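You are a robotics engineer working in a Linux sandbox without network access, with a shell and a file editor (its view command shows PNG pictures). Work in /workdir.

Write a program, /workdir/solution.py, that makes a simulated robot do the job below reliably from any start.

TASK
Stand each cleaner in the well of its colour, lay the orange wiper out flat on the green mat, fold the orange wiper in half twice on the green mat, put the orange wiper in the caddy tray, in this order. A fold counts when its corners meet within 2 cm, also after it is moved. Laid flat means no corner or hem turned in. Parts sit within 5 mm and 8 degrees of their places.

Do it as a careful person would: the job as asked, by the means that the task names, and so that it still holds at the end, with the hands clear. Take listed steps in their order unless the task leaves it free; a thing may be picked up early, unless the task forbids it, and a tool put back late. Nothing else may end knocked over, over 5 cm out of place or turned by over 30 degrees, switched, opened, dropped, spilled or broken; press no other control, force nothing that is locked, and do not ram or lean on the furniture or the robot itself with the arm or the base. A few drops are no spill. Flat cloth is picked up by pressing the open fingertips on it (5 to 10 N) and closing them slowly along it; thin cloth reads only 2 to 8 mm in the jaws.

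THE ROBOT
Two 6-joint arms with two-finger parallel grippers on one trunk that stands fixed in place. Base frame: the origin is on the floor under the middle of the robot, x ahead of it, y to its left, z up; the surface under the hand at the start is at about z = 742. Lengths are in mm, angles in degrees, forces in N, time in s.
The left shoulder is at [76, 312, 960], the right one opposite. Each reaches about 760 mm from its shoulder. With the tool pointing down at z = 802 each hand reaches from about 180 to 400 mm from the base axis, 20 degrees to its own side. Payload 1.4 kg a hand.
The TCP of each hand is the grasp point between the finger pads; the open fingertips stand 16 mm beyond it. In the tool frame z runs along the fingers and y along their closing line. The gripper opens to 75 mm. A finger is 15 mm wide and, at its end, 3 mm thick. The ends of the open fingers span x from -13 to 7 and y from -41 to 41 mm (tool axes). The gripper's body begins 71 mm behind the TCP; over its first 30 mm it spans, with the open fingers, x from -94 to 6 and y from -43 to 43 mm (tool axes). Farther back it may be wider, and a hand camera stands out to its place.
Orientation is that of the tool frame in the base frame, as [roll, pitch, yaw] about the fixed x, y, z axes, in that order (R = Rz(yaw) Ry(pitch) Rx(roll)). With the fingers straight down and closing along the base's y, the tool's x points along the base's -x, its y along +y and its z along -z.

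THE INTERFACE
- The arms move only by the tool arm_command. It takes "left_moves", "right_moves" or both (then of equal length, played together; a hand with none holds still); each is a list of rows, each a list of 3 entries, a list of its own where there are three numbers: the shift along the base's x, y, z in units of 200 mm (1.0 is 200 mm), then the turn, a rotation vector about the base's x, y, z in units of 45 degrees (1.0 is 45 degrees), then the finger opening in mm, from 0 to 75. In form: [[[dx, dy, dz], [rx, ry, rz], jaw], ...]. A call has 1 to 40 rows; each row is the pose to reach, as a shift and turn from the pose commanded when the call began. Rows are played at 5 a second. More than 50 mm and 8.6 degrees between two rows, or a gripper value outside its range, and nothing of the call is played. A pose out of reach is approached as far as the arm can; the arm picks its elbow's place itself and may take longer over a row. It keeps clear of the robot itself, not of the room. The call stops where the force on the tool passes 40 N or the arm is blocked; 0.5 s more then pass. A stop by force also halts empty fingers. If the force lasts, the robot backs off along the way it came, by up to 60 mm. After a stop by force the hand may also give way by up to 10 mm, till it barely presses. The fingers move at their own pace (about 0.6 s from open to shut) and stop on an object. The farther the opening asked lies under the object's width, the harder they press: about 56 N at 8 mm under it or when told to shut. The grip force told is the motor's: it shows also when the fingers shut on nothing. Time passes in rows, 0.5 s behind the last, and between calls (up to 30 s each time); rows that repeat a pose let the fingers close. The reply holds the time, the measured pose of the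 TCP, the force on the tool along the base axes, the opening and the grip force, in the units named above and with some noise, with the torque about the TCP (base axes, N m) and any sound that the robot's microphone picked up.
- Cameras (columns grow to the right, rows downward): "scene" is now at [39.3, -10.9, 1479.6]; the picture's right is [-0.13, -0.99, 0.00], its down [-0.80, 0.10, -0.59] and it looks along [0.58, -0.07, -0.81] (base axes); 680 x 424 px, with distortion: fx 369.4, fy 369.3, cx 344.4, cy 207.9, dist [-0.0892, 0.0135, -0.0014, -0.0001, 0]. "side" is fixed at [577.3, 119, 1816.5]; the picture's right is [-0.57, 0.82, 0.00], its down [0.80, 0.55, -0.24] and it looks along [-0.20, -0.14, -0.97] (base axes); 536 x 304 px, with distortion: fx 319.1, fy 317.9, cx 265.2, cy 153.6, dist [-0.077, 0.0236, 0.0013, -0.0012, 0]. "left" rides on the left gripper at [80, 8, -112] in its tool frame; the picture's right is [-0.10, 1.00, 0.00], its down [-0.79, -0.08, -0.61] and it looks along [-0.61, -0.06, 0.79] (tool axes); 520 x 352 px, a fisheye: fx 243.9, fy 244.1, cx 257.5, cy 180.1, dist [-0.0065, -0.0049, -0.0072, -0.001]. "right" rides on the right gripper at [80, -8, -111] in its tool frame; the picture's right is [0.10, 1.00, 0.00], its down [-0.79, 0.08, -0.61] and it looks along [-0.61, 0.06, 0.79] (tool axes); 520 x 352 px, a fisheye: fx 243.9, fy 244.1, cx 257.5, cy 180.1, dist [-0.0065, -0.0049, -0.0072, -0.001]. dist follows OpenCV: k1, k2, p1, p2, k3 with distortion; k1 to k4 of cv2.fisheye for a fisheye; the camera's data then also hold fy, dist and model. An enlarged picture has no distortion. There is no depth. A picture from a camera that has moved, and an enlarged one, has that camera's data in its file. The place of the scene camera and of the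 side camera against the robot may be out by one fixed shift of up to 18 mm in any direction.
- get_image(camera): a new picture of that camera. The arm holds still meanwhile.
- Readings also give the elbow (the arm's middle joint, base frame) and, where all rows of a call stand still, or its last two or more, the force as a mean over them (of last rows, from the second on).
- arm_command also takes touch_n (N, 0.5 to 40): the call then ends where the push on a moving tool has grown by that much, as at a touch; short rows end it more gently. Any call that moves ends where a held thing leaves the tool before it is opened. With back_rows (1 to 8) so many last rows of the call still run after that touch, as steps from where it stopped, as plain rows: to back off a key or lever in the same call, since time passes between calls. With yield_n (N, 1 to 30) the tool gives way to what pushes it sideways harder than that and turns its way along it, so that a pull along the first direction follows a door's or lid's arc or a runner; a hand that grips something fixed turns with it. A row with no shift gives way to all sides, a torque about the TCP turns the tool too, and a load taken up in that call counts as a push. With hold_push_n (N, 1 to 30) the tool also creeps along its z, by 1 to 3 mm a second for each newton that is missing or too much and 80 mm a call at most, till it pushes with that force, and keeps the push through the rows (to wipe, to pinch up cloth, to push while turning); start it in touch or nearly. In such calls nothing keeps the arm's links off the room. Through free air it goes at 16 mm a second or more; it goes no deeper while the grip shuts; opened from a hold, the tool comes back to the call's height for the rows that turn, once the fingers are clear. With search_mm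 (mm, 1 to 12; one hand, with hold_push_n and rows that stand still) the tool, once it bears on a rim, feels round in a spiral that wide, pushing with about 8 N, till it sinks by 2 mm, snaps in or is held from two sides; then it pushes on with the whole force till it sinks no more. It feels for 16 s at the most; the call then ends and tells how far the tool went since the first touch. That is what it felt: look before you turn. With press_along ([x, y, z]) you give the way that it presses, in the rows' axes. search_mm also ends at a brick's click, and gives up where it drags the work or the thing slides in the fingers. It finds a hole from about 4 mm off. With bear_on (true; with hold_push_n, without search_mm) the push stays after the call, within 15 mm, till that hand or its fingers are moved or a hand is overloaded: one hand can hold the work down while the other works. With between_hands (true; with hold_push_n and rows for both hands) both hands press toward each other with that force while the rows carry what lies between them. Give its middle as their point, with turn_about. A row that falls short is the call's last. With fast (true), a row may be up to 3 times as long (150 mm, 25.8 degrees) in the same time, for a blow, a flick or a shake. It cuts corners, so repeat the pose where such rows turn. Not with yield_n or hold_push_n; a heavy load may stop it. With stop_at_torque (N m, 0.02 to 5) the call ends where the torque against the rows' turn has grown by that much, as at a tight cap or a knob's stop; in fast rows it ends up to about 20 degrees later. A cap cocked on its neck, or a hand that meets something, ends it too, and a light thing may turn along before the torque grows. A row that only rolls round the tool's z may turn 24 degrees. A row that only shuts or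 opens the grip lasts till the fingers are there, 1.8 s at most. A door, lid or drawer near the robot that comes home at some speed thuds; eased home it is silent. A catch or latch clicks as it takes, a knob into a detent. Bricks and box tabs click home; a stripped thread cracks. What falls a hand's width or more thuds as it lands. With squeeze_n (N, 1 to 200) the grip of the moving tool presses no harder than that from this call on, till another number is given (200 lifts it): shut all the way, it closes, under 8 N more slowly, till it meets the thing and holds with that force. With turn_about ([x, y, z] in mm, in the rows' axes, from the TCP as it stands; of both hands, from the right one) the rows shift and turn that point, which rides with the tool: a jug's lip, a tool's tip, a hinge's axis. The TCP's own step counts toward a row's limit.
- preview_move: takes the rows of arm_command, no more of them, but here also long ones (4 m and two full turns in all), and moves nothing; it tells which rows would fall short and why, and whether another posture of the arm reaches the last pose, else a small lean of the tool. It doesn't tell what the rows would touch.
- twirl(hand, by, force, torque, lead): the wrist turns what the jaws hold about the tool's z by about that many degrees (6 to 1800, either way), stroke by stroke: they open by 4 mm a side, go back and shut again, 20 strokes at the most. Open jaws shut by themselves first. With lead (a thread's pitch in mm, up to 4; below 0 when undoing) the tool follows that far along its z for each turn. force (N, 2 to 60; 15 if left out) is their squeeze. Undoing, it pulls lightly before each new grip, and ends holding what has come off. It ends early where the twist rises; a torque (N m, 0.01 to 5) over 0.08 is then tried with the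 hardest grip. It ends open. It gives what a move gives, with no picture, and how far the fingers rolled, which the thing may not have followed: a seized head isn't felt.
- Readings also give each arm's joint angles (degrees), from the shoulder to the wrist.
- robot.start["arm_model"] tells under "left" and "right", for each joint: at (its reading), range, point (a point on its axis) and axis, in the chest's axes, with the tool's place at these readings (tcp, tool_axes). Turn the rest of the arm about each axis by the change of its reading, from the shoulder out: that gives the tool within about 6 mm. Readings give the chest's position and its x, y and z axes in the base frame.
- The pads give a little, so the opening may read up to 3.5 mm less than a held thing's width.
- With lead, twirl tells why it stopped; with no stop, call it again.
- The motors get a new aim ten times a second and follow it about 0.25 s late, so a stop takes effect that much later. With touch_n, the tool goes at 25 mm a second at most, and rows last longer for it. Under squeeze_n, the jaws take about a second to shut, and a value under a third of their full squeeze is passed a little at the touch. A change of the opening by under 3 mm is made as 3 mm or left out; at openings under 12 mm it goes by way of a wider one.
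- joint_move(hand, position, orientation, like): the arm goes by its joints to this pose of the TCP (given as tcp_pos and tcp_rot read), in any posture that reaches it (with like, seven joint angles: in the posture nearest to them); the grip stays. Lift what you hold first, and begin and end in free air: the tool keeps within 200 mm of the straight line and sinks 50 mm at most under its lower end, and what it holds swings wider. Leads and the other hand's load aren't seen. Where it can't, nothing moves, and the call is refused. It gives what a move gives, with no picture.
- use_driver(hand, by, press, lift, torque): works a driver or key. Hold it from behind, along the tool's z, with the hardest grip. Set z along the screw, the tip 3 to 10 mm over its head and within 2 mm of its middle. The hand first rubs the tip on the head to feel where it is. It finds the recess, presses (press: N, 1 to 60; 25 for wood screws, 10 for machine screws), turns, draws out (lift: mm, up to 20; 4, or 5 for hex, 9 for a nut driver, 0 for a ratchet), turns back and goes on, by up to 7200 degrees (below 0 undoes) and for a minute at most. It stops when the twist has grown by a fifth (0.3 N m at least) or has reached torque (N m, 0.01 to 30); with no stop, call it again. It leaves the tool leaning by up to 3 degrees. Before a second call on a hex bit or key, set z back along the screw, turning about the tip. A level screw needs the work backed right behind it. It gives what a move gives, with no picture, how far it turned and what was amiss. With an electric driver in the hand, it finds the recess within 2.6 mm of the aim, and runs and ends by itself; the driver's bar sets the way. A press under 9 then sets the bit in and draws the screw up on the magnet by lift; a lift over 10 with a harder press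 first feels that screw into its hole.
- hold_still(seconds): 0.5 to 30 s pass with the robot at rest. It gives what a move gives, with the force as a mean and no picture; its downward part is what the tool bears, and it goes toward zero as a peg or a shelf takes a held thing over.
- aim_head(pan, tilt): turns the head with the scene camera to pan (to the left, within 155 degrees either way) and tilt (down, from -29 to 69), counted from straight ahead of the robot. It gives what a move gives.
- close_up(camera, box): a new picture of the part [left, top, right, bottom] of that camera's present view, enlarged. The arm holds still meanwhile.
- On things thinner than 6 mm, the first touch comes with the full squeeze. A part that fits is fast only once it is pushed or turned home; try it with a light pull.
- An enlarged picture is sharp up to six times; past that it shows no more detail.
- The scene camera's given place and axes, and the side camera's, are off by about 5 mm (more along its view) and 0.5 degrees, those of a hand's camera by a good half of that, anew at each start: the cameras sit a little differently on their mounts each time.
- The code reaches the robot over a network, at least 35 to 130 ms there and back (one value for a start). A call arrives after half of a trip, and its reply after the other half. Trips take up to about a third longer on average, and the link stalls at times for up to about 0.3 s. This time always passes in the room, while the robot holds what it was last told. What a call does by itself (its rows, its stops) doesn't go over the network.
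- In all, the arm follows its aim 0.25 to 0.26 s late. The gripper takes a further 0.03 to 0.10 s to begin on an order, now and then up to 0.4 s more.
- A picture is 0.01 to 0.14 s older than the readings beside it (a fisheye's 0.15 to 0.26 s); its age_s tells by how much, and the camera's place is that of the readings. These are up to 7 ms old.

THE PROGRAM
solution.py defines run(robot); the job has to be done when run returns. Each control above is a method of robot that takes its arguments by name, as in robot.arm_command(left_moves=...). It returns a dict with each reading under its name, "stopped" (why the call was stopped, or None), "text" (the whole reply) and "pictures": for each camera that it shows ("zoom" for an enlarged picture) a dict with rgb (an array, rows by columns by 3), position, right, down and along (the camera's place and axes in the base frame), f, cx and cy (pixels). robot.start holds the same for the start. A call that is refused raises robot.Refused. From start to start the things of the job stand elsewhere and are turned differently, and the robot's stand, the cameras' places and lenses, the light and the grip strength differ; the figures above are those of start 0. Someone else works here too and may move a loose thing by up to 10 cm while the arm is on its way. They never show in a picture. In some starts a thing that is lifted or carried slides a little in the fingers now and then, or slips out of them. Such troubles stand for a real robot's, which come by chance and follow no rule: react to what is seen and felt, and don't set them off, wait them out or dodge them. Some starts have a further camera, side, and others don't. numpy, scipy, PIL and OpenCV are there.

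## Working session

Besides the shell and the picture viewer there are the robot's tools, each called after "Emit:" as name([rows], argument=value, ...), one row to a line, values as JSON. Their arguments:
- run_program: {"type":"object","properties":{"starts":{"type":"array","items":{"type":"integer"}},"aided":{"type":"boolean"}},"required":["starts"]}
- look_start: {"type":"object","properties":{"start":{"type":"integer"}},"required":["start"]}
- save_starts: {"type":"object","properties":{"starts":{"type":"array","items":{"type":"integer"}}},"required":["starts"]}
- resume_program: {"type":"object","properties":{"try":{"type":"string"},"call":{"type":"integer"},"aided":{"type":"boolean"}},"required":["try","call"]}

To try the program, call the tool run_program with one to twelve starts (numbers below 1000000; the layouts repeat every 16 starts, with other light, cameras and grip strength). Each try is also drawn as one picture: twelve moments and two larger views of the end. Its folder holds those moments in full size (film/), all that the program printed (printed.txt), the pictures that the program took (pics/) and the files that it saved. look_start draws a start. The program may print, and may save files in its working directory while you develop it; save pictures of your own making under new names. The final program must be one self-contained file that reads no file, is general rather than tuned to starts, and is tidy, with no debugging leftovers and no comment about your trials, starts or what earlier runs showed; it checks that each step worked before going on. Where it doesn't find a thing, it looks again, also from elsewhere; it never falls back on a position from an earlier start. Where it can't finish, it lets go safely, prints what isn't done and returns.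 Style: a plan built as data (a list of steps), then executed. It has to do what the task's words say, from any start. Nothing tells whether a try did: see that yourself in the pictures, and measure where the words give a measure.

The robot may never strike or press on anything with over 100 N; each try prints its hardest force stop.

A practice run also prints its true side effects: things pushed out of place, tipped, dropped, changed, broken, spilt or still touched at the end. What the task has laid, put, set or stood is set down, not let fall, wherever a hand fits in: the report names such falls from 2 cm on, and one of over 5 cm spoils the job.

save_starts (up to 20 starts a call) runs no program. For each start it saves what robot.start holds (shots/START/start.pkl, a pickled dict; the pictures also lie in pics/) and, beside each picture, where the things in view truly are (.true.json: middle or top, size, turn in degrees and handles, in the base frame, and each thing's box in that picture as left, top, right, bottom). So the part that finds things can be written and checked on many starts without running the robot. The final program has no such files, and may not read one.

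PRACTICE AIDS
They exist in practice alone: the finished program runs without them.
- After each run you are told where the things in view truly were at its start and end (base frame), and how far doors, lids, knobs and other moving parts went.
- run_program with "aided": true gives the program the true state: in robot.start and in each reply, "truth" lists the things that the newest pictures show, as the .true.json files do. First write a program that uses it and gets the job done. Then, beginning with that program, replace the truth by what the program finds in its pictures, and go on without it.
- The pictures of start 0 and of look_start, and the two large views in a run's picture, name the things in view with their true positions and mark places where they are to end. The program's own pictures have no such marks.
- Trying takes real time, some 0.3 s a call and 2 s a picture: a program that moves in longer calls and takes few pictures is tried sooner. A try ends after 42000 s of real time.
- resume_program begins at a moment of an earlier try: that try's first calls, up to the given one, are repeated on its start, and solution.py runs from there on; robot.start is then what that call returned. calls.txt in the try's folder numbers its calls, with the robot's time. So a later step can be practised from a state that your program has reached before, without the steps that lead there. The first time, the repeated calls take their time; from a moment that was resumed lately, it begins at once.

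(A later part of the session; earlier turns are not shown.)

View /workdir/runs/039_start8/film.png

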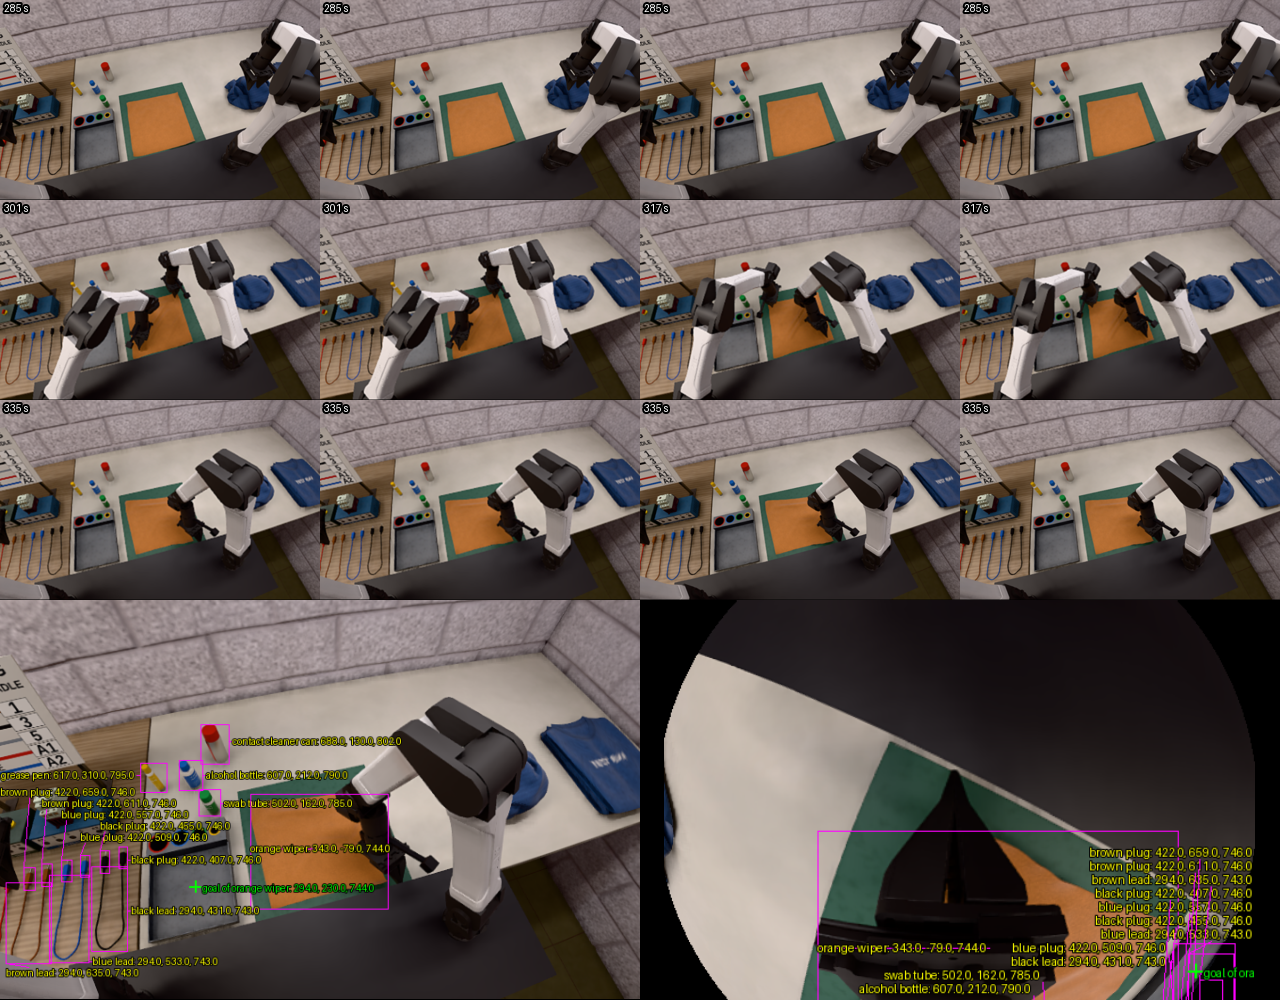

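```bash
cd /workdir && cat src/10_geometry.py src/20_rig.py
```

```text
"""Stand four cleaners in their wells, then spread, fold and stow a wiper.

Lengths are in mm and angles in degrees. Places are given in a frame that is
the robot's base frame as the scene camera sees it, levelled on the green mat.
"""
import contextlib
import functools
import itertools
from collections import namedtuple

import cv2
import numpy as np
from scipy import ndimage, optimize
from scipy.spatial import KDTree
from scipy.spatial.transform import Rotation

HANDS = ("left", "right")
OTHER = {"left": "right", "right": "left"}
SIDE = {"left": 1.0, "right": -1.0}
UP = np.array([0.0, 0.0, 1.0])

MAT_Z, MAT_SIZE = 742.0, 381.0
TABLE_Z = 740.0
WIPER_SIZE = 296.0
FINGERTIP = np.array([0.0, 0.0, 14.0])

Pose = namedtuple("Pose", "pos rot")


class Trouble(Exception):
    """A step did not work out."""


# ---------------------------------------------------------------- geometry

def vec(*parts):
    return np.hstack(parts).astype(float)


def length(v):
    return np.linalg.norm(v, axis=-1)


def unit(v):
    return v / np.maximum(length(v), 1e-9)[..., None]


def heading(v):
    return np.degrees(np.arctan2(v[..., 1], v[..., 0]))


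def toward(angle):
    angle = np.radians(angle)
    return np.stack([np.cos(angle), np.sin(angle)], axis=-1)


def leftward(v):
    return np.stack([-v[..., 1], v[..., 0]], axis=-1)


def wrap(angle, period=360.0):
    return (angle + period / 2) % period - period / 2


def at_height(xy, z):
    xy = np.asarray(xy, float)[..., :2]
    return np.concatenate([xy, np.broadcast_to(z, xy.shape[:-1])[..., None]], axis=-1)


def turn(rotvec):
    shape = np.shape(rotvec)[:-1] + (3, 3)
    return Rotation.from_rotvec(np.reshape(rotvec, (-1, 3)), degrees=True).as_matrix().reshape(shape)


def turn_between(start, end):
    return Rotation.from_matrix(end @ start.T).as_rotvec(degrees=True)


def tool(azimuth, lean):
    """Tool axes with a level closing line and the fingers leaning toward azimuth."""
    angles = np.stack(np.broadcast_arrays(azimuth, np.negative(lean)), axis=-1)
    return Rotation.from_euler("ZY", angles, degrees=True).as_matrix() * [-1.0, 1.0, -1.0]


def azimuth_of(pose):
    return heading(-leftward(pose.rot[:2, 1]))


def tip_pose(point, rot):
    """The pose that puts the fingertips at a point."""
    return Pose(point - rot @ FINGERTIP, rot)


def tip_of(pose):
    return pose.pos + pose.rot @ FINGERTIP


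def stacked(poses):
    return Pose(*map(np.array, zip(*poses)))


def shifted(pose, shift):
    return Pose(pose.pos + shift, pose.rot)


def between(start, end, share):
    return Pose(start.pos + share * (end.pos - start.pos),
                turn(share * turn_between(start.rot, end.rot)) @ start.rot)


# --------------------------------------------------------- arm and gripper

class Arm:
    """The joints of one arm, and how far the hand truly lies from its readings."""

    LIMITS = np.array([[-110.0, -60, 26, -88, -70, -118], [110, 118, 170, 88, 70, 118]])
    WRIST, MOTOR = vec(44.0, 0.0, 166.3), 42.0  # from the wrist to the TCP; the radius of the wrist's motor
    SAG = vec(0, 0.065, 0.1, 0.25, 0.7, 0)  # degrees for each N m that a joint bears
    # The errors are: six joint zeros, shift and tilt of the base, turn and shift of the camera.
    USUAL_ERRORS = vec(0, -0.6, 0.3, np.zeros(6), 0.1, -0.7, np.zeros(6))
    ERROR_SPREAD = vec(0.5, 0.5, 0.5, 1.3, 1.5, 3, 5, 5, 5, 0.2, 0.3, 0.3, 0.3, 0.3, 2.8, 2.8, 2.8)

    def __init__(self, hand):
        self.base = vec(60, 300 * SIDE[hand], 960)
        self.errors = self.USUAL_ERRORS

    def bearing(self, point):
        return heading(point[..., :2] - self.base[:2])

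    def angles(self, pose):
        """Joint angles, from the base to the wrist, for one pose or an array of them."""
        upper_arm, forearm = 264.0, np.hypot(245.0, 60.0)
        wrist = pose.pos - pose.rot @ self.WRIST - self.base
        swing = heading(wrist)
        hand = turn(-np.multiply.outer(swing, UP)) @ pose.rot * [-1, 1, -1]
        pitch = np.arctan2(hand[..., 0, 2], hand[..., 2, 2])
        out = length(wrist[..., :2]) - 20.0 + 74.0 * np.sin(pitch)
        rise = wrist[..., 2] + 74.0 * np.cos(pitch)
        bend = np.arccos(np.clip((out ** 2 + rise ** 2 - upper_arm ** 2 - forearm ** 2)
                                 / (2 * upper_arm * forearm), -1, 1))
        shoulder = np.arctan2(out, rise) - np.arctan2(forearm * np.sin(bend), upper_arm + forearm * np.cos(bend))
        elbow = bend + np.arctan2(60.0, 245.0)
        return np.degrees(np.stack([np.radians(swing), shoulder, elbow, pitch + np.pi - shoulder - elbow,
                                    -np.arcsin(np.clip(hand[..., 1, 2], -1, 1)),
                                    np.arctan2(hand[..., 1, 0], hand[..., 1, 1])], axis=-1))

    def links(self, angles):
        """Axis and place of each joint, and the pose of the tool."""
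        axes, places, place, rot = [], [], self.base, np.eye(3)
        chain = ((2, (20, 0, 0)), (1, (0, 0, 264)), (1, (-60, 0, 245)),
                 (1, (0, 0, -74)), (0, (0, 0, 0)), (2, (-44, 0, -166.3)))
        for angle, (axis, link) in zip(angles - [0, 0, 0, 180, 0, 0], chain):
            axes.append(rot[:, axis])
            places.append(place)
            rot = rot @ turn(angle * np.eye(3)[axis])
            place = place + rot @ link
        return np.array(axes), np.array(places), Pose(place, rot * [-1, 1, -1])

    def slack(self, angles):
        """How far the joints stand from their readings."""
        axes, places, pose = self.links(angles)
        centres = np.vstack([(places[1:4] + places[2:5]) / 2,
                             places[4] + [[0, 0, 30], [15, 0, 90]] @ pose.rot.T])
        moments = np.cross(centres - places[:, None], -0.00981 * UP) * vec(1.2, 1.0, 0.4, 0.4, 0.7)[:, None]
        return self.errors[:6] + self.SAG * np.triu(np.einsum("jmk,jk->jm", moments, axes), -1).sum(axis=1)

    def true(self, read):
        angles, tilt = self.angles(read), turn(vec(self.errors[9:11], 0))
        pose = self.links(angles + self.slack(angles))[2]
        return Pose(self.base + self.errors[6:9] + tilt @ (pose.pos - self.base), tilt @ pose.rot)

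    def true_angles(self, pose):
        tilt = turn(vec(self.errors[9:11], 0))
        return self.angles(Pose(self.base + (pose.pos - self.base - self.errors[6:9]) @ tilt, tilt.T @ pose.rot))

    def told(self, pose):
        """What the arm has to read for the hand to be truly at this pose."""
        angles = self.true_angles(pose)
        return self.links(angles - self.slack(angles))[2]

    def room(self, pose):
        """Degrees left to the nearest joint limit; below 0 if out of reach."""
        angles = self.true_angles(pose) - self.errors[:6]
        return np.minimum(angles - self.LIMITS[0], self.LIMITS[1] - angles).min(axis=-1)

    def motor(self, pose):
        """The middle of the motor that stands out from the wrist, for one pose or an array of them."""
        wrist = pose.pos - pose.rot @ self.WRIST
        return wrist + 70 * unit(np.cross(pose.rot[..., 2], at_height(leftward(wrist[..., :2] - self.base[:2]), 0)))

    def limbs(self, pose):
        """The upper arm, the forearm and the wrist, as obstacles to the other hand."""
        joints, motor = self.links(self.true_angles(pose))[1], self.motor(pose)
        return [Link(joints[1], joints[2], 60.0), Link(joints[2], joints[3], 55.0),
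                Link(joints[3], motor, self.MOTOR), Link(joints[4], motor, self.MOTOR)]

    def clearance(self, pose, points, obstacles):
        """The least distance from points of the tool, and from the wrist's motor, to the obstacles."""
        motor = self.motor(pose)
        return np.min([clearance(pose, points, obstacles)]
                      + [thing.distance(motor) - self.MOTOR for thing in obstacles if not isinstance(thing, Wall)], axis=0)

    def camera(self, read, mount):
        """The true pose of a camera that is said to sit at mount in the tool frame."""
        pose = self.true(read)
        return Pose(pose.pos + pose.rot @ (mount.pos + self.errors[14:]),
                    pose.rot @ turn(self.errors[11:14]) @ mount.rot)

    def swing_to(self, start, end, draw):
        """Poses on the way that turns all joints evenly, with the hand drawn in on the way by draw."""
        first, last = self.angles(start), self.angles(end)
        poses = []
        for share in np.linspace(0, 1, 21)[1:-1]:
            pose = self.links(first + (last - first) * share)[2]
            poses.append(shifted(pose, vec(-draw * np.sin(np.pi * share) * toward(self.bearing(pose.pos)), 0)))
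        return poses + [end]


def gripper_points(opening):
    """Points on the surface of the hand, in the tool frame."""
    points = []
    for z, back, thick in ((15, -8, 3), (5, -13, 4), (-5, -21, 7), (-16, -30, 10), (-28, -41, 15),
                           (-39, -55, 22), (-48, -72, 29), (-55, -95, 31), (-70, -95, 31)):
        for x in np.linspace(back, 7, 2 + int(-back / 14)):
            points += [(x, side * (opening / 2 + out), z)
                       for side in (-1, 1) for out in np.linspace(0, thick, 2 + thick // 16)]
    points += itertools.product(np.linspace(-94, 6, 8), np.linspace(-46, 46, 7), (-64, -88))
    for z in (-105, -125, -145, -170, -200, -240):
        points += [(*(vec(-44, 0) + 32 * toward(angle)), z) for angle in range(0, 360, 30)]
    points += [(x, 0, -118) for x in range(0, 70, 14)]
    points += itertools.product((66, 84, 102), (-22, 0, 22), (-102, -120, -138))
    return np.array(points, float)


class Post(namedtuple("Post", "centre radius top")):
    """An upright cylinder that stands on the table."""

    def distance(self, points):
        flat = np.sqrt((points[..., 0] - self.centre[0]) ** 2 + (points[..., 1] - self.centre[1]) ** 2)
        return outside(flat - self.radius, points[..., 2] - self.top)


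class Block(namedtuple("Block", "centre yaw half bottom top")):
    """An upright box."""

    def distance(self, points):
        (cos, sin), x, y = toward(self.yaw), points[..., 0] - self.centre[0], points[..., 1] - self.centre[1]
        flat = outside(abs(x * cos + y * sin) - self.half[0], abs(y * cos - x * sin) - self.half[1])
        return outside(flat, np.maximum(points[..., 2] - self.top, self.bottom - points[..., 2]))


class Wall(namedtuple("Wall", "point normal")):
    """An upright plane; the free side is the one that the normal points to."""

    def distance(self, points):
        return (points[..., :2] - self.point) @ self.normal


class Link(namedtuple("Link", "start end radius")):
    """A rod with round ends."""

    def distance(self, points):
        along = self.end - self.start
        share = np.clip((points - self.start) @ along / (along @ along), 0, 1)
        return length(points - self.start - share[..., None] * along) - self.radius


class Cloud(KDTree):
    """A thing that is known by points on its surface."""

    def distance(self, points):
        return self.query(points, distance_upper_bound=90)[0].clip(max=90) - 8


def walls_between(tips):
    """For each hand, a wall half way to the other hand's fingertips, if that hand is at work too."""
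    return {hand: [Wall((tip + tips[OTHER[hand]])[:2] / 2, unit((tip - tips[OTHER[hand]])[:2]))]
            if len(tips) > 1 else [] for hand, tip in tips.items()}


def outside(a, b):
    return np.sqrt(np.maximum(a, 0) ** 2 + np.maximum(b, 0) ** 2) + np.minimum(np.maximum(a, b), 0)


def placed(pose, points):
    """Where points of the tool are, for one pose or an array of them."""
    return points @ np.swapaxes(pose.rot, -1, -2) + pose.pos[..., None, :]


def clearance(pose, points, obstacles):
    """The least distance from points of the tool to the obstacles, for one pose or an array of them."""
    cloud = placed(pose, points)
    return np.min([thing.distance(cloud).min(axis=-1) for thing in obstacles], axis=0)


ROBOT_BODY = {"shelf": Block(vec(0, 0), 0.0, (170.0, 410.0), 805.0, 865.0),
              "left shoulder": Post(vec(60, 300), 76.0, 1030.0), "right shoulder": Post(vec(60, -300), 76.0, 1030.0)}
TABLE = Block(vec(0, 0), 0.0, (2000.0, 2000.0), 0.0, MAT_Z)


# ------------------------------------------------------- cameras and motion

class Picture:
    """A picture together with the place and lens of its camera."""

    def __init__(self, data):
        self.rgb = data["rgb"]
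        self.pos = np.array(data["position"], float)
        axes = np.array([data["right"], data["down"], data["along"]], float).T
        self.rot = Rotation.from_matrix(axes).as_matrix()
        self.lens = np.array([[data["f"], 0, data["cx"]], [0, data.get("fy", data["f"]), data["cy"]], [0, 0, 1.0]])
        self.dist = np.array(data["dist"], float) if "dist" in data else np.zeros(5)
        self.fisheye = data.get("model") == "fisheye"
        self.size = vec(self.rgb.shape[1], self.rgb.shape[0])

    def pixels(self, points):
        x, y, z = np.moveaxis((np.asarray(points, float) - self.pos) @ self.rot, -1, 0)
        if self.fisheye:
            off = np.maximum(np.hypot(x, y), 1e-9)
            angle = np.minimum(np.arctan2(off, z), 1.3)
            scale = angle * np.polyval(vec(self.dist[::-1], 1), angle ** 2) / off
            x, y = x * scale, y * scale
        else:
            k1, k2, p1, p2, k3 = self.dist
            x, y = x / np.maximum(z, 1e-3), y / np.maximum(z, 1e-3)
            r2 = x * x + y * y
            scale = np.polyval([k3, k2, k1, 1], np.minimum(r2, 2.5))
            x, y = (x * scale + 2 * p1 * x * y + p2 * (r2 + 2 * x * x),
                    y * scale + 2 * p2 * x * y + p1 * (r2 + 2 * y * y))
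        return np.stack([x, y], axis=-1) * self.lens.diagonal()[:2] + self.lens[:2, 2]

    def rays(self, pixels):
        pixels = np.asarray(pixels, float)
        flat = pixels.reshape(-1, 1, 2)
        if self.fisheye:
            plane = cv2.fisheye.undistortPoints(flat, self.lens, self.dist)
        else:
            plane = cv2.undistortPointsIter(flat, self.lens, self.dist, None, None, (3, 20, 1e-6))
        return unit(at_height(plane.reshape(pixels.shape), 1.0)) @ self.rot.T

    def places(self, pixels, z):
        """Where the rays through these pixels come down to height z."""
        return strike(self.pos, self.rays(pixels), z)

    def inside(self, pixels, margin=0):
        return np.all((pixels >= margin) & (pixels <= self.size - 1 - margin), axis=-1)


def strike(origin, rays, z):
    return origin[:2] + rays[..., :2] * ((z - origin[2]) / np.minimum(rays[..., 2], -1e-3))[..., None]


def sample(image, pixels):
    """Interpolated values of an image at any array of pixel places."""
    if image.ndim == 3:
        return np.stack([sample(image[..., k], pixels) for k in range(image.shape[2])], axis=-1)
    return ndimage.map_coordinates(image, [pixels[..., 1], pixels[..., 0]], np.float32, order=1, mode="nearest")


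class Rig:
    """The robot, with the corrections found for its arms and its scene camera."""

    def __init__(self, robot):
        self.robot = robot
        self.state = dict(robot.start)
        self.arms = {hand: Arm(hand) for hand in HANDS}
        self.jaw = {hand: min(75.0, self.width(hand)) for hand in HANDS}
        self.scene_error = Pose(np.zeros(3), np.eye(3))
        self.lenses = dict(robot.start["pictures"])
        self.mounts = {hand: self.mount(hand, Picture(self.lenses[hand])) for hand in HANDS}

    def call(self, control, **arguments):
        try:
            reply = getattr(self.robot, control)(**arguments)
        except self.robot.Refused as refusal:
            raise Trouble(f"{control} was refused: {refusal}") from None
        self.state.update(reply)
        return reply

    def reading(self, hand):
        return Pose(vec(self.state[hand + "_tcp_pos"]),
                    Rotation.from_euler("xyz", self.state[hand + "_tcp_rot"], degrees=True).as_matrix())

    def pose(self, hand):
        return self.arms[hand].true(self.reading(hand))

    def tip(self, hand):
        return tip_of(self.pose(hand))

    def width(self, hand):
        return self.state[hand + "_width"]

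    def mount(self, hand, picture):
        read = self.reading(hand)
        return Pose((picture.pos - read.pos) @ read.rot, read.rot.T @ picture.rot)

    def placed(self, camera, data):
        picture = Picture(data)
        if camera == "scene":
            picture.pos, picture.rot = picture.pos + self.scene_error.pos, self.scene_error.rot @ picture.rot
        else:
            picture.pos, picture.rot = self.arms[camera].camera(self.reading(camera), self.mount(camera, picture))
        return picture

    def look(self, camera):
        self.lenses[camera] = self.call("get_image", camera=camera)["pictures"][camera]
        return self.placed(camera, self.lenses[camera])

    def view(self, camera):
        """The geometry of a camera's whole view as it is now, without a new picture."""
        picture = self.placed(camera, self.lenses[camera])
        if camera != "scene":
            picture.pos, picture.rot = self.arms[camera].camera(self.reading(camera), self.mounts[camera])
        return picture

    def look_at(self, camera, points):
        """An enlarged picture that takes in these points."""
        view = self.view(camera)
        pixels = np.clip(view.pixels(points).reshape(-1, 2), 0, view.size)
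        middle = (pixels.min(axis=0) + pixels.max(axis=0)) / 2
        half = np.minimum(np.maximum(np.ptp(pixels, axis=0) / 2 + 2, view.size / 12), view.size / 2)
        middle = np.clip(middle, half, view.size - half)
        box = [int(edge) for edge in vec(middle - half, middle + half)]
        return self.placed(camera, self.call("close_up", camera=camera, box=box)["pictures"]["zoom"])

    def wait(self, seconds):
        self.call("hold_still", seconds=seconds)

    def play(self, tracks, jaws=None, **options):
        """Play one reading a row for each hand in tracks; tell why the motion stopped, if it did."""
        count = len(next(iter(tracks.values())))
        openings = {hand: np.broadcast_to((jaws or {}).get(hand, self.jaw[hand]), count) for hand in tracks}
        origins, done = {hand: self.reading(hand) for hand in tracks}, 0
        while done < count:
            rows = {hand: np.array([[(pose.pos - origins[hand].pos) / 200, turn_between(origins[hand].rot, pose.rot) / 45]
                                    for pose in track[done:done + 40]]) for hand, track in tracks.items()}
            # A call holds 40 rows at most, and its turn is kept well under half a circle.
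            take = min(np.argmax(np.append(length(part[:, 1]) > 2.2, True)) for part in rows.values())
            stopped = self.call("arm_command", **options, **{
                hand + "_moves": [row.tolist() + [float(jaw)] for row, jaw in zip(part[:take], openings[hand][done:])]
                for hand, part in rows.items()})["stopped"]
            done += take
            origins = {hand: track[done - 1] for hand, track in tracks.items()}
            self.jaw.update({hand: float(openings[hand][done - 1]) for hand in tracks})
            if stopped:
                return stopped
            for hand, goal in origins.items():
                if "hold_push_n" not in options and length(self.reading(hand).pos - goal.pos) > 38:
                    return f"the {hand} hand fell short"
        return None

    def try_move(self, routes, step=44.0, jaws=None, **options):
        """Lead the hands through their waypoints together, at up to step mm a row; tell why they stopped early."""
        routes = {hand: [self.reading(hand)] + [self.arms[hand].told(pose) for pose in
                                                (route if isinstance(route, list) else [route])]
                  for hand, route in routes.items()}
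        legs = np.max([[max(length(b.pos - a.pos) / step, length(turn_between(a.rot, b.rot)) / 7.4, 1e-3)
                        for a, b in zip(route, route[1:])] for route in routes.values()], axis=0)
        ends = np.cumsum(vec(0, legs))
        pace = np.ones(int(np.ceil(ends[-1])) + (1 if ends[-1] > 2 else 0))
        pace[[0, -1]] = 0.5 if ends[-1] > 2 else 1.0
        marks = np.interp(np.cumsum(pace) / pace.sum() * ends[-1], ends, np.arange(len(ends)))
        leg = np.minimum(marks.astype(int), len(legs) - 1)
        tracks = {hand: [between(route[k], route[k + 1], mark - k) for k, mark in zip(leg, marks)]
                  for hand, route in routes.items()}
        return self.play(tracks, jaws, **options)

    def move(self, routes, step=44.0, jaws=None, **options):
        stopped = self.try_move(routes, step, jaws, **options)
        if stopped:
            raise Trouble(f"a move ended early: {stopped}")

    def nudge(self, hand, pose):
        """Make a short move and let the hand come to rest."""
        start, goal = self.reading(hand), self.arms[hand].told(pose)
        count = 1 + int(max(length(goal.pos - start.pos) / 8, length(turn_between(start.rot, goal.rot)) / 4))
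        stopped = self.play({hand: [between(start, goal, (k + 1) / count) for k in range(count)] + [goal]})
        if stopped:
            raise Trouble(f"a move ended early: {stopped}")

    def settle(self, poses, within=1.5):
        """Correct the hands till they rest at these poses."""
        for _ in range(4):
            if max(length(tip_of(pose) - self.tip(hand)) for hand, pose in poses.items()) < within:
                return
            self.move(poses, step=15)

    def stand(self, jaws, **options):
        """Play rows that stand still; jaws holds each hand's openings, one a row."""
        return self.play({hand: [self.reading(hand)] * len(row) for hand, row in jaws.items()}, jaws, **options)
```

```bash
cd /workdir && cat src/30_vision.py src/40_bench.py src/60_cloth.py
```

```text
# ------------------------------------------------------------------- seeing

# Hue from, hue to, least saturation and least brightness.
COLOURS = {"mat": (80, 185, 0.12, 0.14), "orange": (15, 36, 0.5, 0.14), "red": (-15, 15, 0.6, 0.14),
           "blue": (195, 235, 0.45, 0.14), "green": (105, 160, 0.48, 0.14), "yellow": (35.5, 58, 0.52, 0.26)}


def hsv(rgb):
    shape = rgb.shape
    return cv2.cvtColor(np.float32(rgb).reshape(-1, 1, 3) / 255, cv2.COLOR_RGB2HSV).reshape(shape)


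def coloured(rgb, colour):
    low, high, saturation, brightness = COLOURS[colour]
    hue, sat, value = np.moveaxis(hsv(rgb), -1, 0)
    return (abs(wrap(hue - (low + high) / 2)) < (high - low) / 2) & (sat > saturation) & (value > brightness)


def mask_of(picture, colour):
    smooth = cv2.GaussianBlur(np.float32(picture.rgb), (0, 0), 0.8)
    return ndimage.binary_opening(coloured(smooth, colour))


def largest(mask):
    labels, count = ndimage.label(mask)
    return labels == 1 + np.argmax(np.bincount(labels.ravel(), minlength=count + 2)[1:])


def outline(mask):
    contours = cv2.findContours(np.uint8(mask), cv2.RETR_EXTERNAL, cv2.CHAIN_APPROX_NONE)[0]
    return max(contours, key=len)[:, 0].astype(float) if contours else np.zeros((0, 2))


def mat_border(picture):
    """Pixels on the line between the mat and the bare table."""
    border = outline(largest(mask_of(picture, "mat")))
    if len(border) < 100:
        return border[:0]
    normal = leftward(unit(np.roll(border, -3, axis=0) - np.roll(border, 3, axis=0)))
    across = border[:, None] + normal[:, None] * np.arange(-4, 4.1, 0.25)[:, None]
    rgb = sample(picture.rgb, across)
    grey = rgb.mean(axis=-1)
    dark, light = grey[:, :4].mean(axis=1), grey[:, -4:].mean(axis=1)
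    good = (light > dark + 35) & (rgb[:, -1, 2] > 0.72 * light) & picture.inside(border, 5)
    share = np.clip((grey - dark[:, None]) / np.maximum(light - dark, 1)[:, None], 0, 1)
    return (border + normal * (4.125 - 0.25 * share.sum(axis=1))[:, None])[good]


def mat_misfit(origin, rays, centre, yaw):
    """By what angle, in mrad, each ray misses the border of the mat."""
    place = strike(origin, rays, MAT_Z)
    offset, axis = place - centre, toward(yaw)
    miss = np.maximum(abs(offset @ axis), abs(offset @ leftward(axis))) - MAT_SIZE / 2
    return 1000 * miss / length(at_height(place, MAT_Z) - origin)


def robust_fit(misses, start, scales, prior=lambda x: (), weight=1.0):
    """Least squares in which misses beyond each of the scales in turn count less and less."""
    def residuals(x, scale):
        miss = misses(x)
        return vec(weight * scale * np.sign(miss) * np.sqrt(np.log1p((miss / scale) ** 2)), prior(x))

    for scale in scales:
        start = optimize.least_squares(residuals, start, args=(scale,), x_scale="jac", max_nfev=40).x
    return start


def finger_end(brightness, near):
    """The pixel place of the topmost point of the dark finger that ends near this pixel."""
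    grid = near + np.stack(np.meshgrid(np.arange(-22, 22.1, 0.25), np.arange(-20, 32.1, 0.25)), axis=-1)
    patch = sample(brightness, grid)
    dark = np.percentile(patch, 6)
    finger = largest(patch < dark + 0.35 * (np.percentile(patch, 55) - dark))
    return grid[finger][:12].mean(axis=0)


# ---------------------------------------------------------------- the bench

class Bench:
    """What is known about the things on the table, and safe ways among them."""

    TILTS = [at_height(tilt * toward(way), 0) for tilt in (0, 5, 10, 15, 21, 28, 35, 42, 50, 58, 66, 75, 85)
             for way in np.arange(0, 360, 20 if tilt else 360)]
    SWIVELS = np.outer((-70, -50, -35, -20, -10, 0, 10, 20, 35, 50, 70), UP)
    BENDS = (turn(TILTS)[:, None] @ turn(SWIVELS)).reshape(-1, 3, 3)
    BEND_COST = np.hypot(length(TILTS)[:, None], 1.3 * length(SWIVELS)).ravel()

    # Other people's things, from the middle of the mat: how far ahead and to the left, half the size, and the top.
    NEIGHBOURS = {"test box": (315, 890, (150, 400), 850), "contactor": (315, 960, (170, 400), 925),
                  "test chart": (350, 890, (110, 400), 1400), "shirts": (14, -800, (135, 405), 825)}

    def __init__(self, rig):
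        self.rig = rig
        self.mat, self.mat_yaw = None, 0.0
        self.things = dict(ROBOT_BODY)

    def on_mat(self, ahead, left):
        axis = toward(self.mat_yaw)
        return self.mat + np.multiply.outer(ahead, axis) + np.multiply.outer(left, leftward(axis))

    def obstacles(self, but=()):
        return [thing for name, thing in self.things.items() if name not in but]

    def cheapest(self, hand, poses, cost, body, walls=(), gap=12.0):
        """Of an array of poses, the one of least cost that leaves a gap from body to everything, or None."""
        order = np.argsort(cost)[:np.isfinite(cost).sum()]
        for part in np.split(order, np.arange(8, len(order), 64)):
            some = Pose(poses.pos[part], poses.rot[part])
            clear = np.minimum(self.rig.arms[hand].clearance(some, body, [*self.obstacles(), *walls]),
                               clearance(some, body[body[:, 2] < -35], [TABLE]))
            if np.any(clear > gap):
                return Pose(*(field[np.argmax(clear > gap)] for field in some))
        return None

    def aloft(self, hand, tip, rot, room=9.0, walls=(), opening=20, after=None):
        """A pose with the fingertips at a point, turned from rot, and from the pose before, as little as can be."""
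        poses = tip_pose(tip, self.BENDS @ rot)
        cost = self.BEND_COST + 15 * np.maximum(room - self.rig.arms[hand].room(poses), 0)
        if after is not None:
            cost = cost + 0.7 * length(turn_between(after.rot, poses.rot))
        cost[cost > cost.min() + 120] = np.inf
        choice = functools.partial(self.cheapest, hand, poses, cost, gripper_points(opening))
        pose = choice(walls) or choice(walls, gap=4) or choice(gap=4)
        if pose is None:
            raise Trouble(f"the {hand} hand has no room at {np.round(tip)}")
        return pose

    def risk(self, arm, poses, body, but):
        """How little room each of an array of poses leaves to the things on the table."""
        return np.maximum(28 - arm.clearance(poses, body, self.obstacles(but)), 0) ** 2

    def way_up(self, hand, pose, height, body, but):
        """The pose at a height to which a straight way from this pose is the safest, and its risk."""
        arm, rise = self.rig.arms[hand], height - tip_of(pose)[2]
        if rise <= 0:
            return pose, 0.0
        shifts = at_height([back * toward(arm.bearing(pose.pos) + 180 + swerve) for swerve in (0, -45, 45)
                            for back in (0, 30, 60, 100, 140, 190, 240, -40, -80)], rise)
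        ways = Pose(pose.pos + shifts[:, None] * np.linspace(0.125, 1, 8)[:, None], pose.rot)
        reached = arm.room(ways).min(axis=1) > min(arm.room(pose), 5) - 1
        if not reached.any():
            return self.aloft(hand, at_height(tip_of(pose), height), pose.rot, 4), 300.0
        risk = (self.risk(arm, Pose(ways.pos[reached], pose.rot), body, but).sum(axis=1)
                + 0.3 * length(shifts[reached, :2]))
        return shifted(pose, shifts[reached][np.argmin(risk)]), risk.min()

    def route(self, hand, goal, load=(), but=()):
        """Waypoints that lead up, across and down to the goal, clear of everything."""
        arm, now = self.rig.arms[hand], self.rig.pose(hand)
        body = np.vstack([gripper_points(60), *load])
        best = np.inf, None
        for height in range(820, 1011, 20):
            (first, up), (last, down) = (self.way_up(hand, pose, height, body, but) for pose in (now, goal))
            for draw in (0, 35, 70, 115, 170):
                across = arm.swing_to(first, last, draw)
                way = stacked(across[:-1])
                lacks = np.maximum([30 - clearance(way, body, [TABLE]), 5 * (3 - arm.room(way))], 0) ** 2
                risk = 2 * (self.risk(arm, way, body, but).sum() + lacks.sum()) + up + down + height - 820 + draw / 2
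                if risk < best[0]:
                    best = risk, [first] + across + [goal]
                if best[0] <= height - 800 + draw / 2:
                    break
            if best[0] <= height - 800:
                break
        return best[1]

    def travel(self, goals, jaws=None):
        """Bring the hands to their goals, one after the other."""
        rig = self.rig
        for hand, goal in goals.items():
            other, things = rig.pose(OTHER[hand]), self.things
            self.things = {**things, **dict(enumerate(rig.arms[OTHER[hand]].limbs(other))),
                           "other hand": Cloud(placed(other, gripper_points(rig.jaw[OTHER[hand]])))}
            route, self.things = self.route(hand, goal), things
            rig.move({hand: route}, jaws=jaws)

    def park(self, *hands):
        """Raise the hands and draw them aside, out of the scene camera's way."""
        self.travel({hand: Pose(vec(300, 490 * SIDE[hand], 960), tool(0, 0)) for hand in hands})

    def find_mat(self):
        """Turn the head to the mat, find its place and level the scene camera on it."""
        rig = self.rig
        picture = Picture(rig.lenses["scene"])
        for pan in (None, 0, -35, 35):
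            if pan is not None:
                rig.call("aim_head", pan=pan, tilt=58)
                picture = rig.look("scene")
            border = mat_border(picture)
            if len(border) > 100:
                break
        else:
            raise Trouble("the green mat is not to be seen")
        rough = np.median(picture.places(border, MAT_Z), axis=0)
        rig.call("aim_head", pan=float(heading(rough + [100, 100])), tilt=58)
        picture = rig.look("scene")
        rays = picture.rays(mat_border(picture))
        centre, _, yaw = cv2.minAreaRect(np.float32(strike(picture.pos, rays, MAT_Z)))

        def misses(x):
            return mat_misfit(picture.pos + UP * x[3], rays @ turn(vec(x[4:], 0)).T, x[:2], x[2])

        x = robust_fit(misses, vec(centre, wrap(yaw, 90), 0, 0, 0), (20, 1.5), lambda x: vec(x[3] / 30, x[4:] * 3))
        if np.median(abs(misses(x))) > 1.5:
            raise Trouble("the green mat does not have the outline it should")
        self.mat, self.mat_yaw = x[:2], x[2]
        rig.scene_error = Pose(UP * x[3], turn(vec(x[4:], 0)))
        for name, (ahead, left, half, top) in self.NEIGHBOURS.items():
            self.things[name] = Block(self.on_mat(ahead, left), self.mat_yaw, half, TABLE_Z, top)

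    def true_arm(self, hand):
        """Find how far a hand lies from its readings, by its camera's views of the mat and of its own fingers."""
        rig, arm, views, brightness = self.rig, self.rig.arms[hand], [], 0
        for swerve, lean, height in ((55, 25, 930), (35, -5, 990), (5, 32, 935), (-10, 0, 930),
                                     (-35, 25, 990), (-60, 0, 950)):
            azimuth = arm.bearing(self.mat) + swerve * SIDE[hand]
            back = min((height - 640) * np.tan(np.radians(lean + 24)) - 90, 160)
            spot = self.mat - back * toward(azimuth)
            spot[0] = np.clip(spot[0], 270 + lean, 450)
            self.travel({hand: self.aloft(hand, at_height(spot, height), tool(azimuth, lean))}, {hand: 75})
            picture = Picture(rig.call("get_image", camera=hand)["pictures"][hand])
            brightness = np.maximum(brightness, picture.rgb.max(axis=-1))
            border = mat_border(picture)[::3]
            if len(border) > 40:
                views.append((rig.reading(hand), rig.mount(hand, picture), picture.rays(border) @ picture.rot))
        if len(views) < 3:
            raise Trouble(f"the {hand} hand's camera does not show the mat")
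        picture.pos, picture.rot = mount = rig.mount(hand, picture)
        ends = np.array([vec(5, side * (rig.width(hand) / 2 + 2.5), 16) for side in (-1, 1)])
        seen = np.array([finger_end(brightness, near) for near in picture.pixels(ends)])
        KEEP('calib_' + hand, dict(views=views, brightness=brightness, picture=picture.__dict__, ends=ends, seen=seen, mat=self.mat, yaw=self.mat_yaw))

        def misses(x):
            arm.errors = Arm.USUAL_ERRORS + x * Arm.ERROR_SPREAD
            cameras = [(arm.camera(read, mount), rays) for read, mount, rays in views]
            return vec(*[mat_misfit(eye.pos, rays @ eye.rot.T, self.mat, self.mat_yaw) for eye, rays in cameras])

        def prior(x):
            errors = x * Arm.ERROR_SPREAD
            picture.pos, picture.rot = mount.pos + errors[14:], turn(errors[11:14]) @ mount.rot
            return vec(x, (picture.pixels(ends) - seen).ravel() / 0.7)

        x = robust_fit(misses, np.zeros(len(Arm.ERROR_SPREAD)), (60, 15, 4), prior, weight=1 / 12)
        LOG(hand, len(views), 'errors', x, np.median(abs(misses(x))))
        if np.median(abs(misses(x))) > 4:
            raise Trouble(f"the {hand} hand's pictures do not agree with its readings")
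        self.park(hand)


# ---------------------------------------------------------------- the wiper

# Where and how to set the fingertips down. The hand's azimuth may be off by about play, or by a whole period.
# With sweep 0 the fingers meet at the spot; with 1 or -1 the one to the left or right stays there, and the other,
# lowered by a roll of the hand, comes to it.
Hold = namedtuple("Hold", "spot azimuth play opening sweep lean period roll", defaults=(56, 0, 0, 180, 0))
Stance = namedtuple("Stance", "pose opening shift")


class Outline:
    """The wiper's outline on the table, anticlockwise, a point every 2 mm."""

    def __init__(self, points):
        points = ndimage.gaussian_filter1d(points, 1.0, axis=0, mode="wrap")
        if cv2.contourArea(np.float32(points), True) < 0:
            points = points[::-1]
        closed = np.vstack([points, points[:1]])
        walked = np.cumsum(vec(0, length(np.diff(closed, axis=0))))
        steps = np.arange(0, walked[-1], 2.0)
        self.points = np.stack([np.interp(steps, walked, closed[:, k]) for k in (0, 1)], axis=-1)
        self.share = cv2.contourArea(np.float32(self.points)) / WIPER_SIZE ** 2
        self.middle = self.points.mean(axis=0)
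        self.bend = self.turning(15)

    def __getitem__(self, k):
        return self.points[k % len(self.points)]

    def turning(self, span):
        """By how many degrees the outline turns at each of its points."""
        k = np.arange(len(self.points))
        return wrap(heading(self[k + span] - self[k]) - heading(self[k] - self[k - span]))

    def inward(self, k):
        return unit(leftward(unit(self[k + 18] - self[k]) - unit(self[k - 18] - self[k])))

    def vertex(self, k):
        """Where the two hems that end near point k meet, and the ways in which they leave it."""
        (a, onward), (b, backward) = [self.line(k + way * np.arange(6, 28)) for way in (1, -1)]
        meet = a + onward * ((b - a) @ leftward(backward)) / (onward @ leftward(backward) or 1e-9)
        return (meet if length(meet - self[k]) < 8 else self[k]), onward, backward

    def line(self, indices):
        points = self[indices]
        way = np.linalg.svd(points - points.mean(axis=0))[2][0]
        return points.mean(axis=0), way * np.sign(way @ (points[-1] - points[0]))

    def corners(self):
        """The places where the outline comes to a point, each with how far it is from a clean right angle."""
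        peaks = (self.bend == ndimage.maximum_filter1d(self.bend, 25, mode="wrap")) & (self.bend > 45)
        flaw = 0.6 * abs(self.bend - 90) + 0.7 * np.maximum(65 - self.turning(5), 0)
        return [(k, flaw[k]) for k in np.flatnonzero(peaks)]

    def straight_from(self, k, way):
        """The far end of the nearly straight stretch that runs from point k one way, and its worth."""
        best = (-np.inf, k)
        for count in range(40, 175):
            end = (k + way * count) % len(self.points)
            chord = self[end] - self[k]
            bulge = abs((self[k + way * np.arange(count)] - self[k]) @ leftward(unit(chord))).max()
            if length(chord) > WIPER_SIZE + 12 or bulge > 36:
                break
            best = max(best, (length(chord) - 4 * bulge + 0.6 * min(self.bend[end], 90), end))
        return best[::-1]

    def quad(self, ahead):
        """Where the lines along its four sides meet, seen toward ahead: near right, far right, far left, near left."""
        yaw = ahead + wrap(cv2.minAreaRect(np.float32(self.points))[2] - ahead, 90)
        normals = toward(yaw + vec(180, 270, 0, 90))
        out = self.points @ normals.T
        nearest, lines = np.argmax(out - out.max(axis=0), axis=1), []
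        for side, normal in enumerate(normals):
            points = self.points[nearest == side]
            along = points @ leftward(normal)
            points = points[abs(along - (along.max() + along.min()) / 2) < 0.42 * np.ptp(along) + 1]
            way, point = cv2.fitLine(np.float32(points), cv2.DIST_L1, 0, 0.01, 0.01).reshape(2, 2)
            normal = leftward(way) if abs(way @ normal) < 0.5 else normal
            lines.append(vec(normal, -normal @ point))
        meets = np.cross(lines, np.roll(lines, -1, axis=0))
        return meets[:, :2] / meets[:, 2:]

    def nearest(self, place):
        return self.points[np.argmin(length(self.points - place[..., None, :]), axis=-1)]


class Wiper:
    """Seeing, pinching and carrying the orange wiper."""

    def __init__(self, bench):
        self.bench, self.rig = bench, bench.rig

    def outline(self):
        area = at_height(self.bench.on_mat(vec(-215, -215, 260, 260), vec(-380, 260, -380, 260)), MAT_Z)
        picture = self.rig.look_at("scene", area)
        points = picture.places(outline(largest(mask_of(picture, "orange"))), MAT_Z + 3)
        if len(points) < 40:
            raise Trouble("the wiper is not to be seen")
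        SEEN(self, picture, Outline(points))  #dev
        return Outline(points)

    def stance(self, hand, hold, walls=()):
        """The way, nearest to the one wished for, to set both fingertips on the table; or None."""
        turns, tips = (grid.ravel() for grid in np.meshgrid(np.arange(-180, 180, 5.0), np.arange(-35, 36, 5.0)))
        off = wrap(turns, hold.period)
        staying = hold.sweep * toward(hold.azimuth + off + 90)
        rots = turn(at_height(-hold.roll * leftward(staying), 0)) @ tool(hold.azimuth + turns, hold.lean + tips)
        poses = tip_pose(at_height(hold.spot - hold.opening / 2 * staying, MAT_Z + 2), rots)
        room = self.rig.arms[hand].room(poses)
        cost = (abs(off) * 10 / hold.play + 1.5 * np.maximum(abs(off) - hold.play, 0) + 0.5 * abs(tips)
                + 0.1 * abs(wrap(hold.azimuth + turns) + 45 * SIDE[hand]) + 3 * np.maximum(min(12, 2 + hold.play) - room, 0))
        body = np.vstack([gripper_points(hold.opening) + [0, side * hold.opening / 2, 0] for side in {hold.sweep, -hold.sweep}])
        pose = self.bench.cheapest(hand, poses, np.where(room > 4, cost, np.inf), body, walls)
        return pose and Stance(pose, hold.opening, at_height(hold.spot - tip_of(pose)[:2], 0))

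    def stances(self, holds):
        walls = walls_between({hand: hold.spot for hand, hold in holds.items()})
        found = {hand: self.stance(hand, hold, walls[hand]) for hand, hold in holds.items()}
        if not all(found.values()):
            raise Trouble("the wiper lies where the hands have no room")
        return found

    def hover(self, stances, height=13):
        """Bring the fingertips to rest just above their spots."""
        self.bench.travel({hand: shifted(stance.pose, (height + 13) * UP) for hand, stance in stances.items()},
                          {hand: stance.opening for hand, stance in stances.items()})
        self.rig.settle({hand: shifted(stance.pose, height * UP) for hand, stance in stances.items()})

    def press(self, hands, force, rows=8, **options):
        self.rig.stand({hand: [self.rig.jaw[hand]] * rows for hand in hands},
                       hold_push_n=force, press_along=[0, 0, -1], **options)

    def rub(self, hand, shift, force=2):
        """Move a hand along the table while it presses on it."""
        start, count = self.rig.reading(hand), 2 + int(length(shift) / 7)
        self.rig.play({hand: [shifted(start, vec(share * shift, 0)) for share in np.arange(1, count + 1) / count]},
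                      hold_push_n=force, press_along=[0, 0, -1])

    def raise_hands(self, hands, height=30):
        self.rig.try_move({hand: shifted(self.rig.pose(hand), height * UP) for hand in hands}, step=15)

    def pinch(self, stances, height=13):
        """Press the open fingertips on the cloth, shut them and lift a little; tell whether all have cloth."""
        rig = self.rig
        self.hover(stances, height)
        self.press(stances, 6)
        for hand in stances: HAND(hand, f'down {tip_of(stances[hand].pose)}')  #dev
        for _ in range(3):
            jaws = {hand: vec(np.linspace(max(rig.width(hand), 7), 7, 7), 0, 0, 0) for hand in stances}
            tracks = {hand: [shifted(rig.reading(hand), stance.shift * (jaws[hand][0] - jaw) / stance.opening)
                             for jaw in jaws[hand]] for hand, stance in stances.items()}
            if not rig.play(tracks, jaws, hold_push_n=6, press_along=[0, 0, -1]):
                break
        for hand in stances: HAND(hand, 'shut')  #dev
        self.raise_hands(stances)
        return self.holds(stances)

    def holds(self, hands=HANDS):
        return all(self.rig.jaw[hand] == 0 and self.rig.width(hand) > 0.8 for hand in hands)

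    def lead(self, legs, step=30):
        """Lead the hands along; each leg tells for each of them where its fingertips are to be and its wished turn."""
        rig = self.rig
        routes = {hand: [rig.pose(hand)] for hand in legs[0]}
        for start, end in zip([{hand: Pose(rig.tip(hand), rig.pose(hand).rot) for hand in routes}] + legs, legs):
            count = 1 + int(max(max(length(end[hand].pos - start[hand].pos) / 70,
                                    length(turn_between(start[hand].rot, end[hand].rot)) / 20) for hand in routes))
            for share in np.arange(1, count + 1) / count:
                wishes = {hand: between(start[hand], end[hand], share) for hand in routes}
                walls, limbs = walls_between({hand: wish.pos for hand, wish in wishes.items()}), []
                for hand in sorted(routes, key=lambda hand: -wishes[hand].pos[0]):
                    routes[hand].append(self.bench.aloft(hand, *wishes[hand], walls=walls[hand] + limbs, opening=4,
                                                         after=routes[hand][-1]))
                    limbs = rig.arms[hand].limbs(routes[hand][-1])
        rig.move({hand: route[1:] for hand, route in routes.items()}, step)

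    def let_go(self, hands=HANDS):
        """Bring what the hands hold down to the mat, open them and draw them aside."""
        rig, bench = self.rig, self.bench
        laden = [hand for hand in hands if self.holds([hand])]
        if laden:
            middle = np.mean([rig.tip(hand) for hand in laden], axis=0)
            shift = (np.clip(middle[:2], bench.mat - 70, bench.mat + 70) - middle[:2]) * (middle[2] > MAT_Z + 60)
            with contextlib.suppress(Trouble):
                self.lead([{hand: Pose(at_height(rig.tip(hand)[:2] + shift, z), rig.pose(hand).rot) for hand in laden}
                           for z in (middle[2], MAT_Z + 20)])
        rig.stand({hand: [max(rig.jaw[hand], opening) for opening in (20, 40)] for hand in hands})
        bench.park(*sorted(hands, key=lambda hand: rig.tip(hand)[0]))
```

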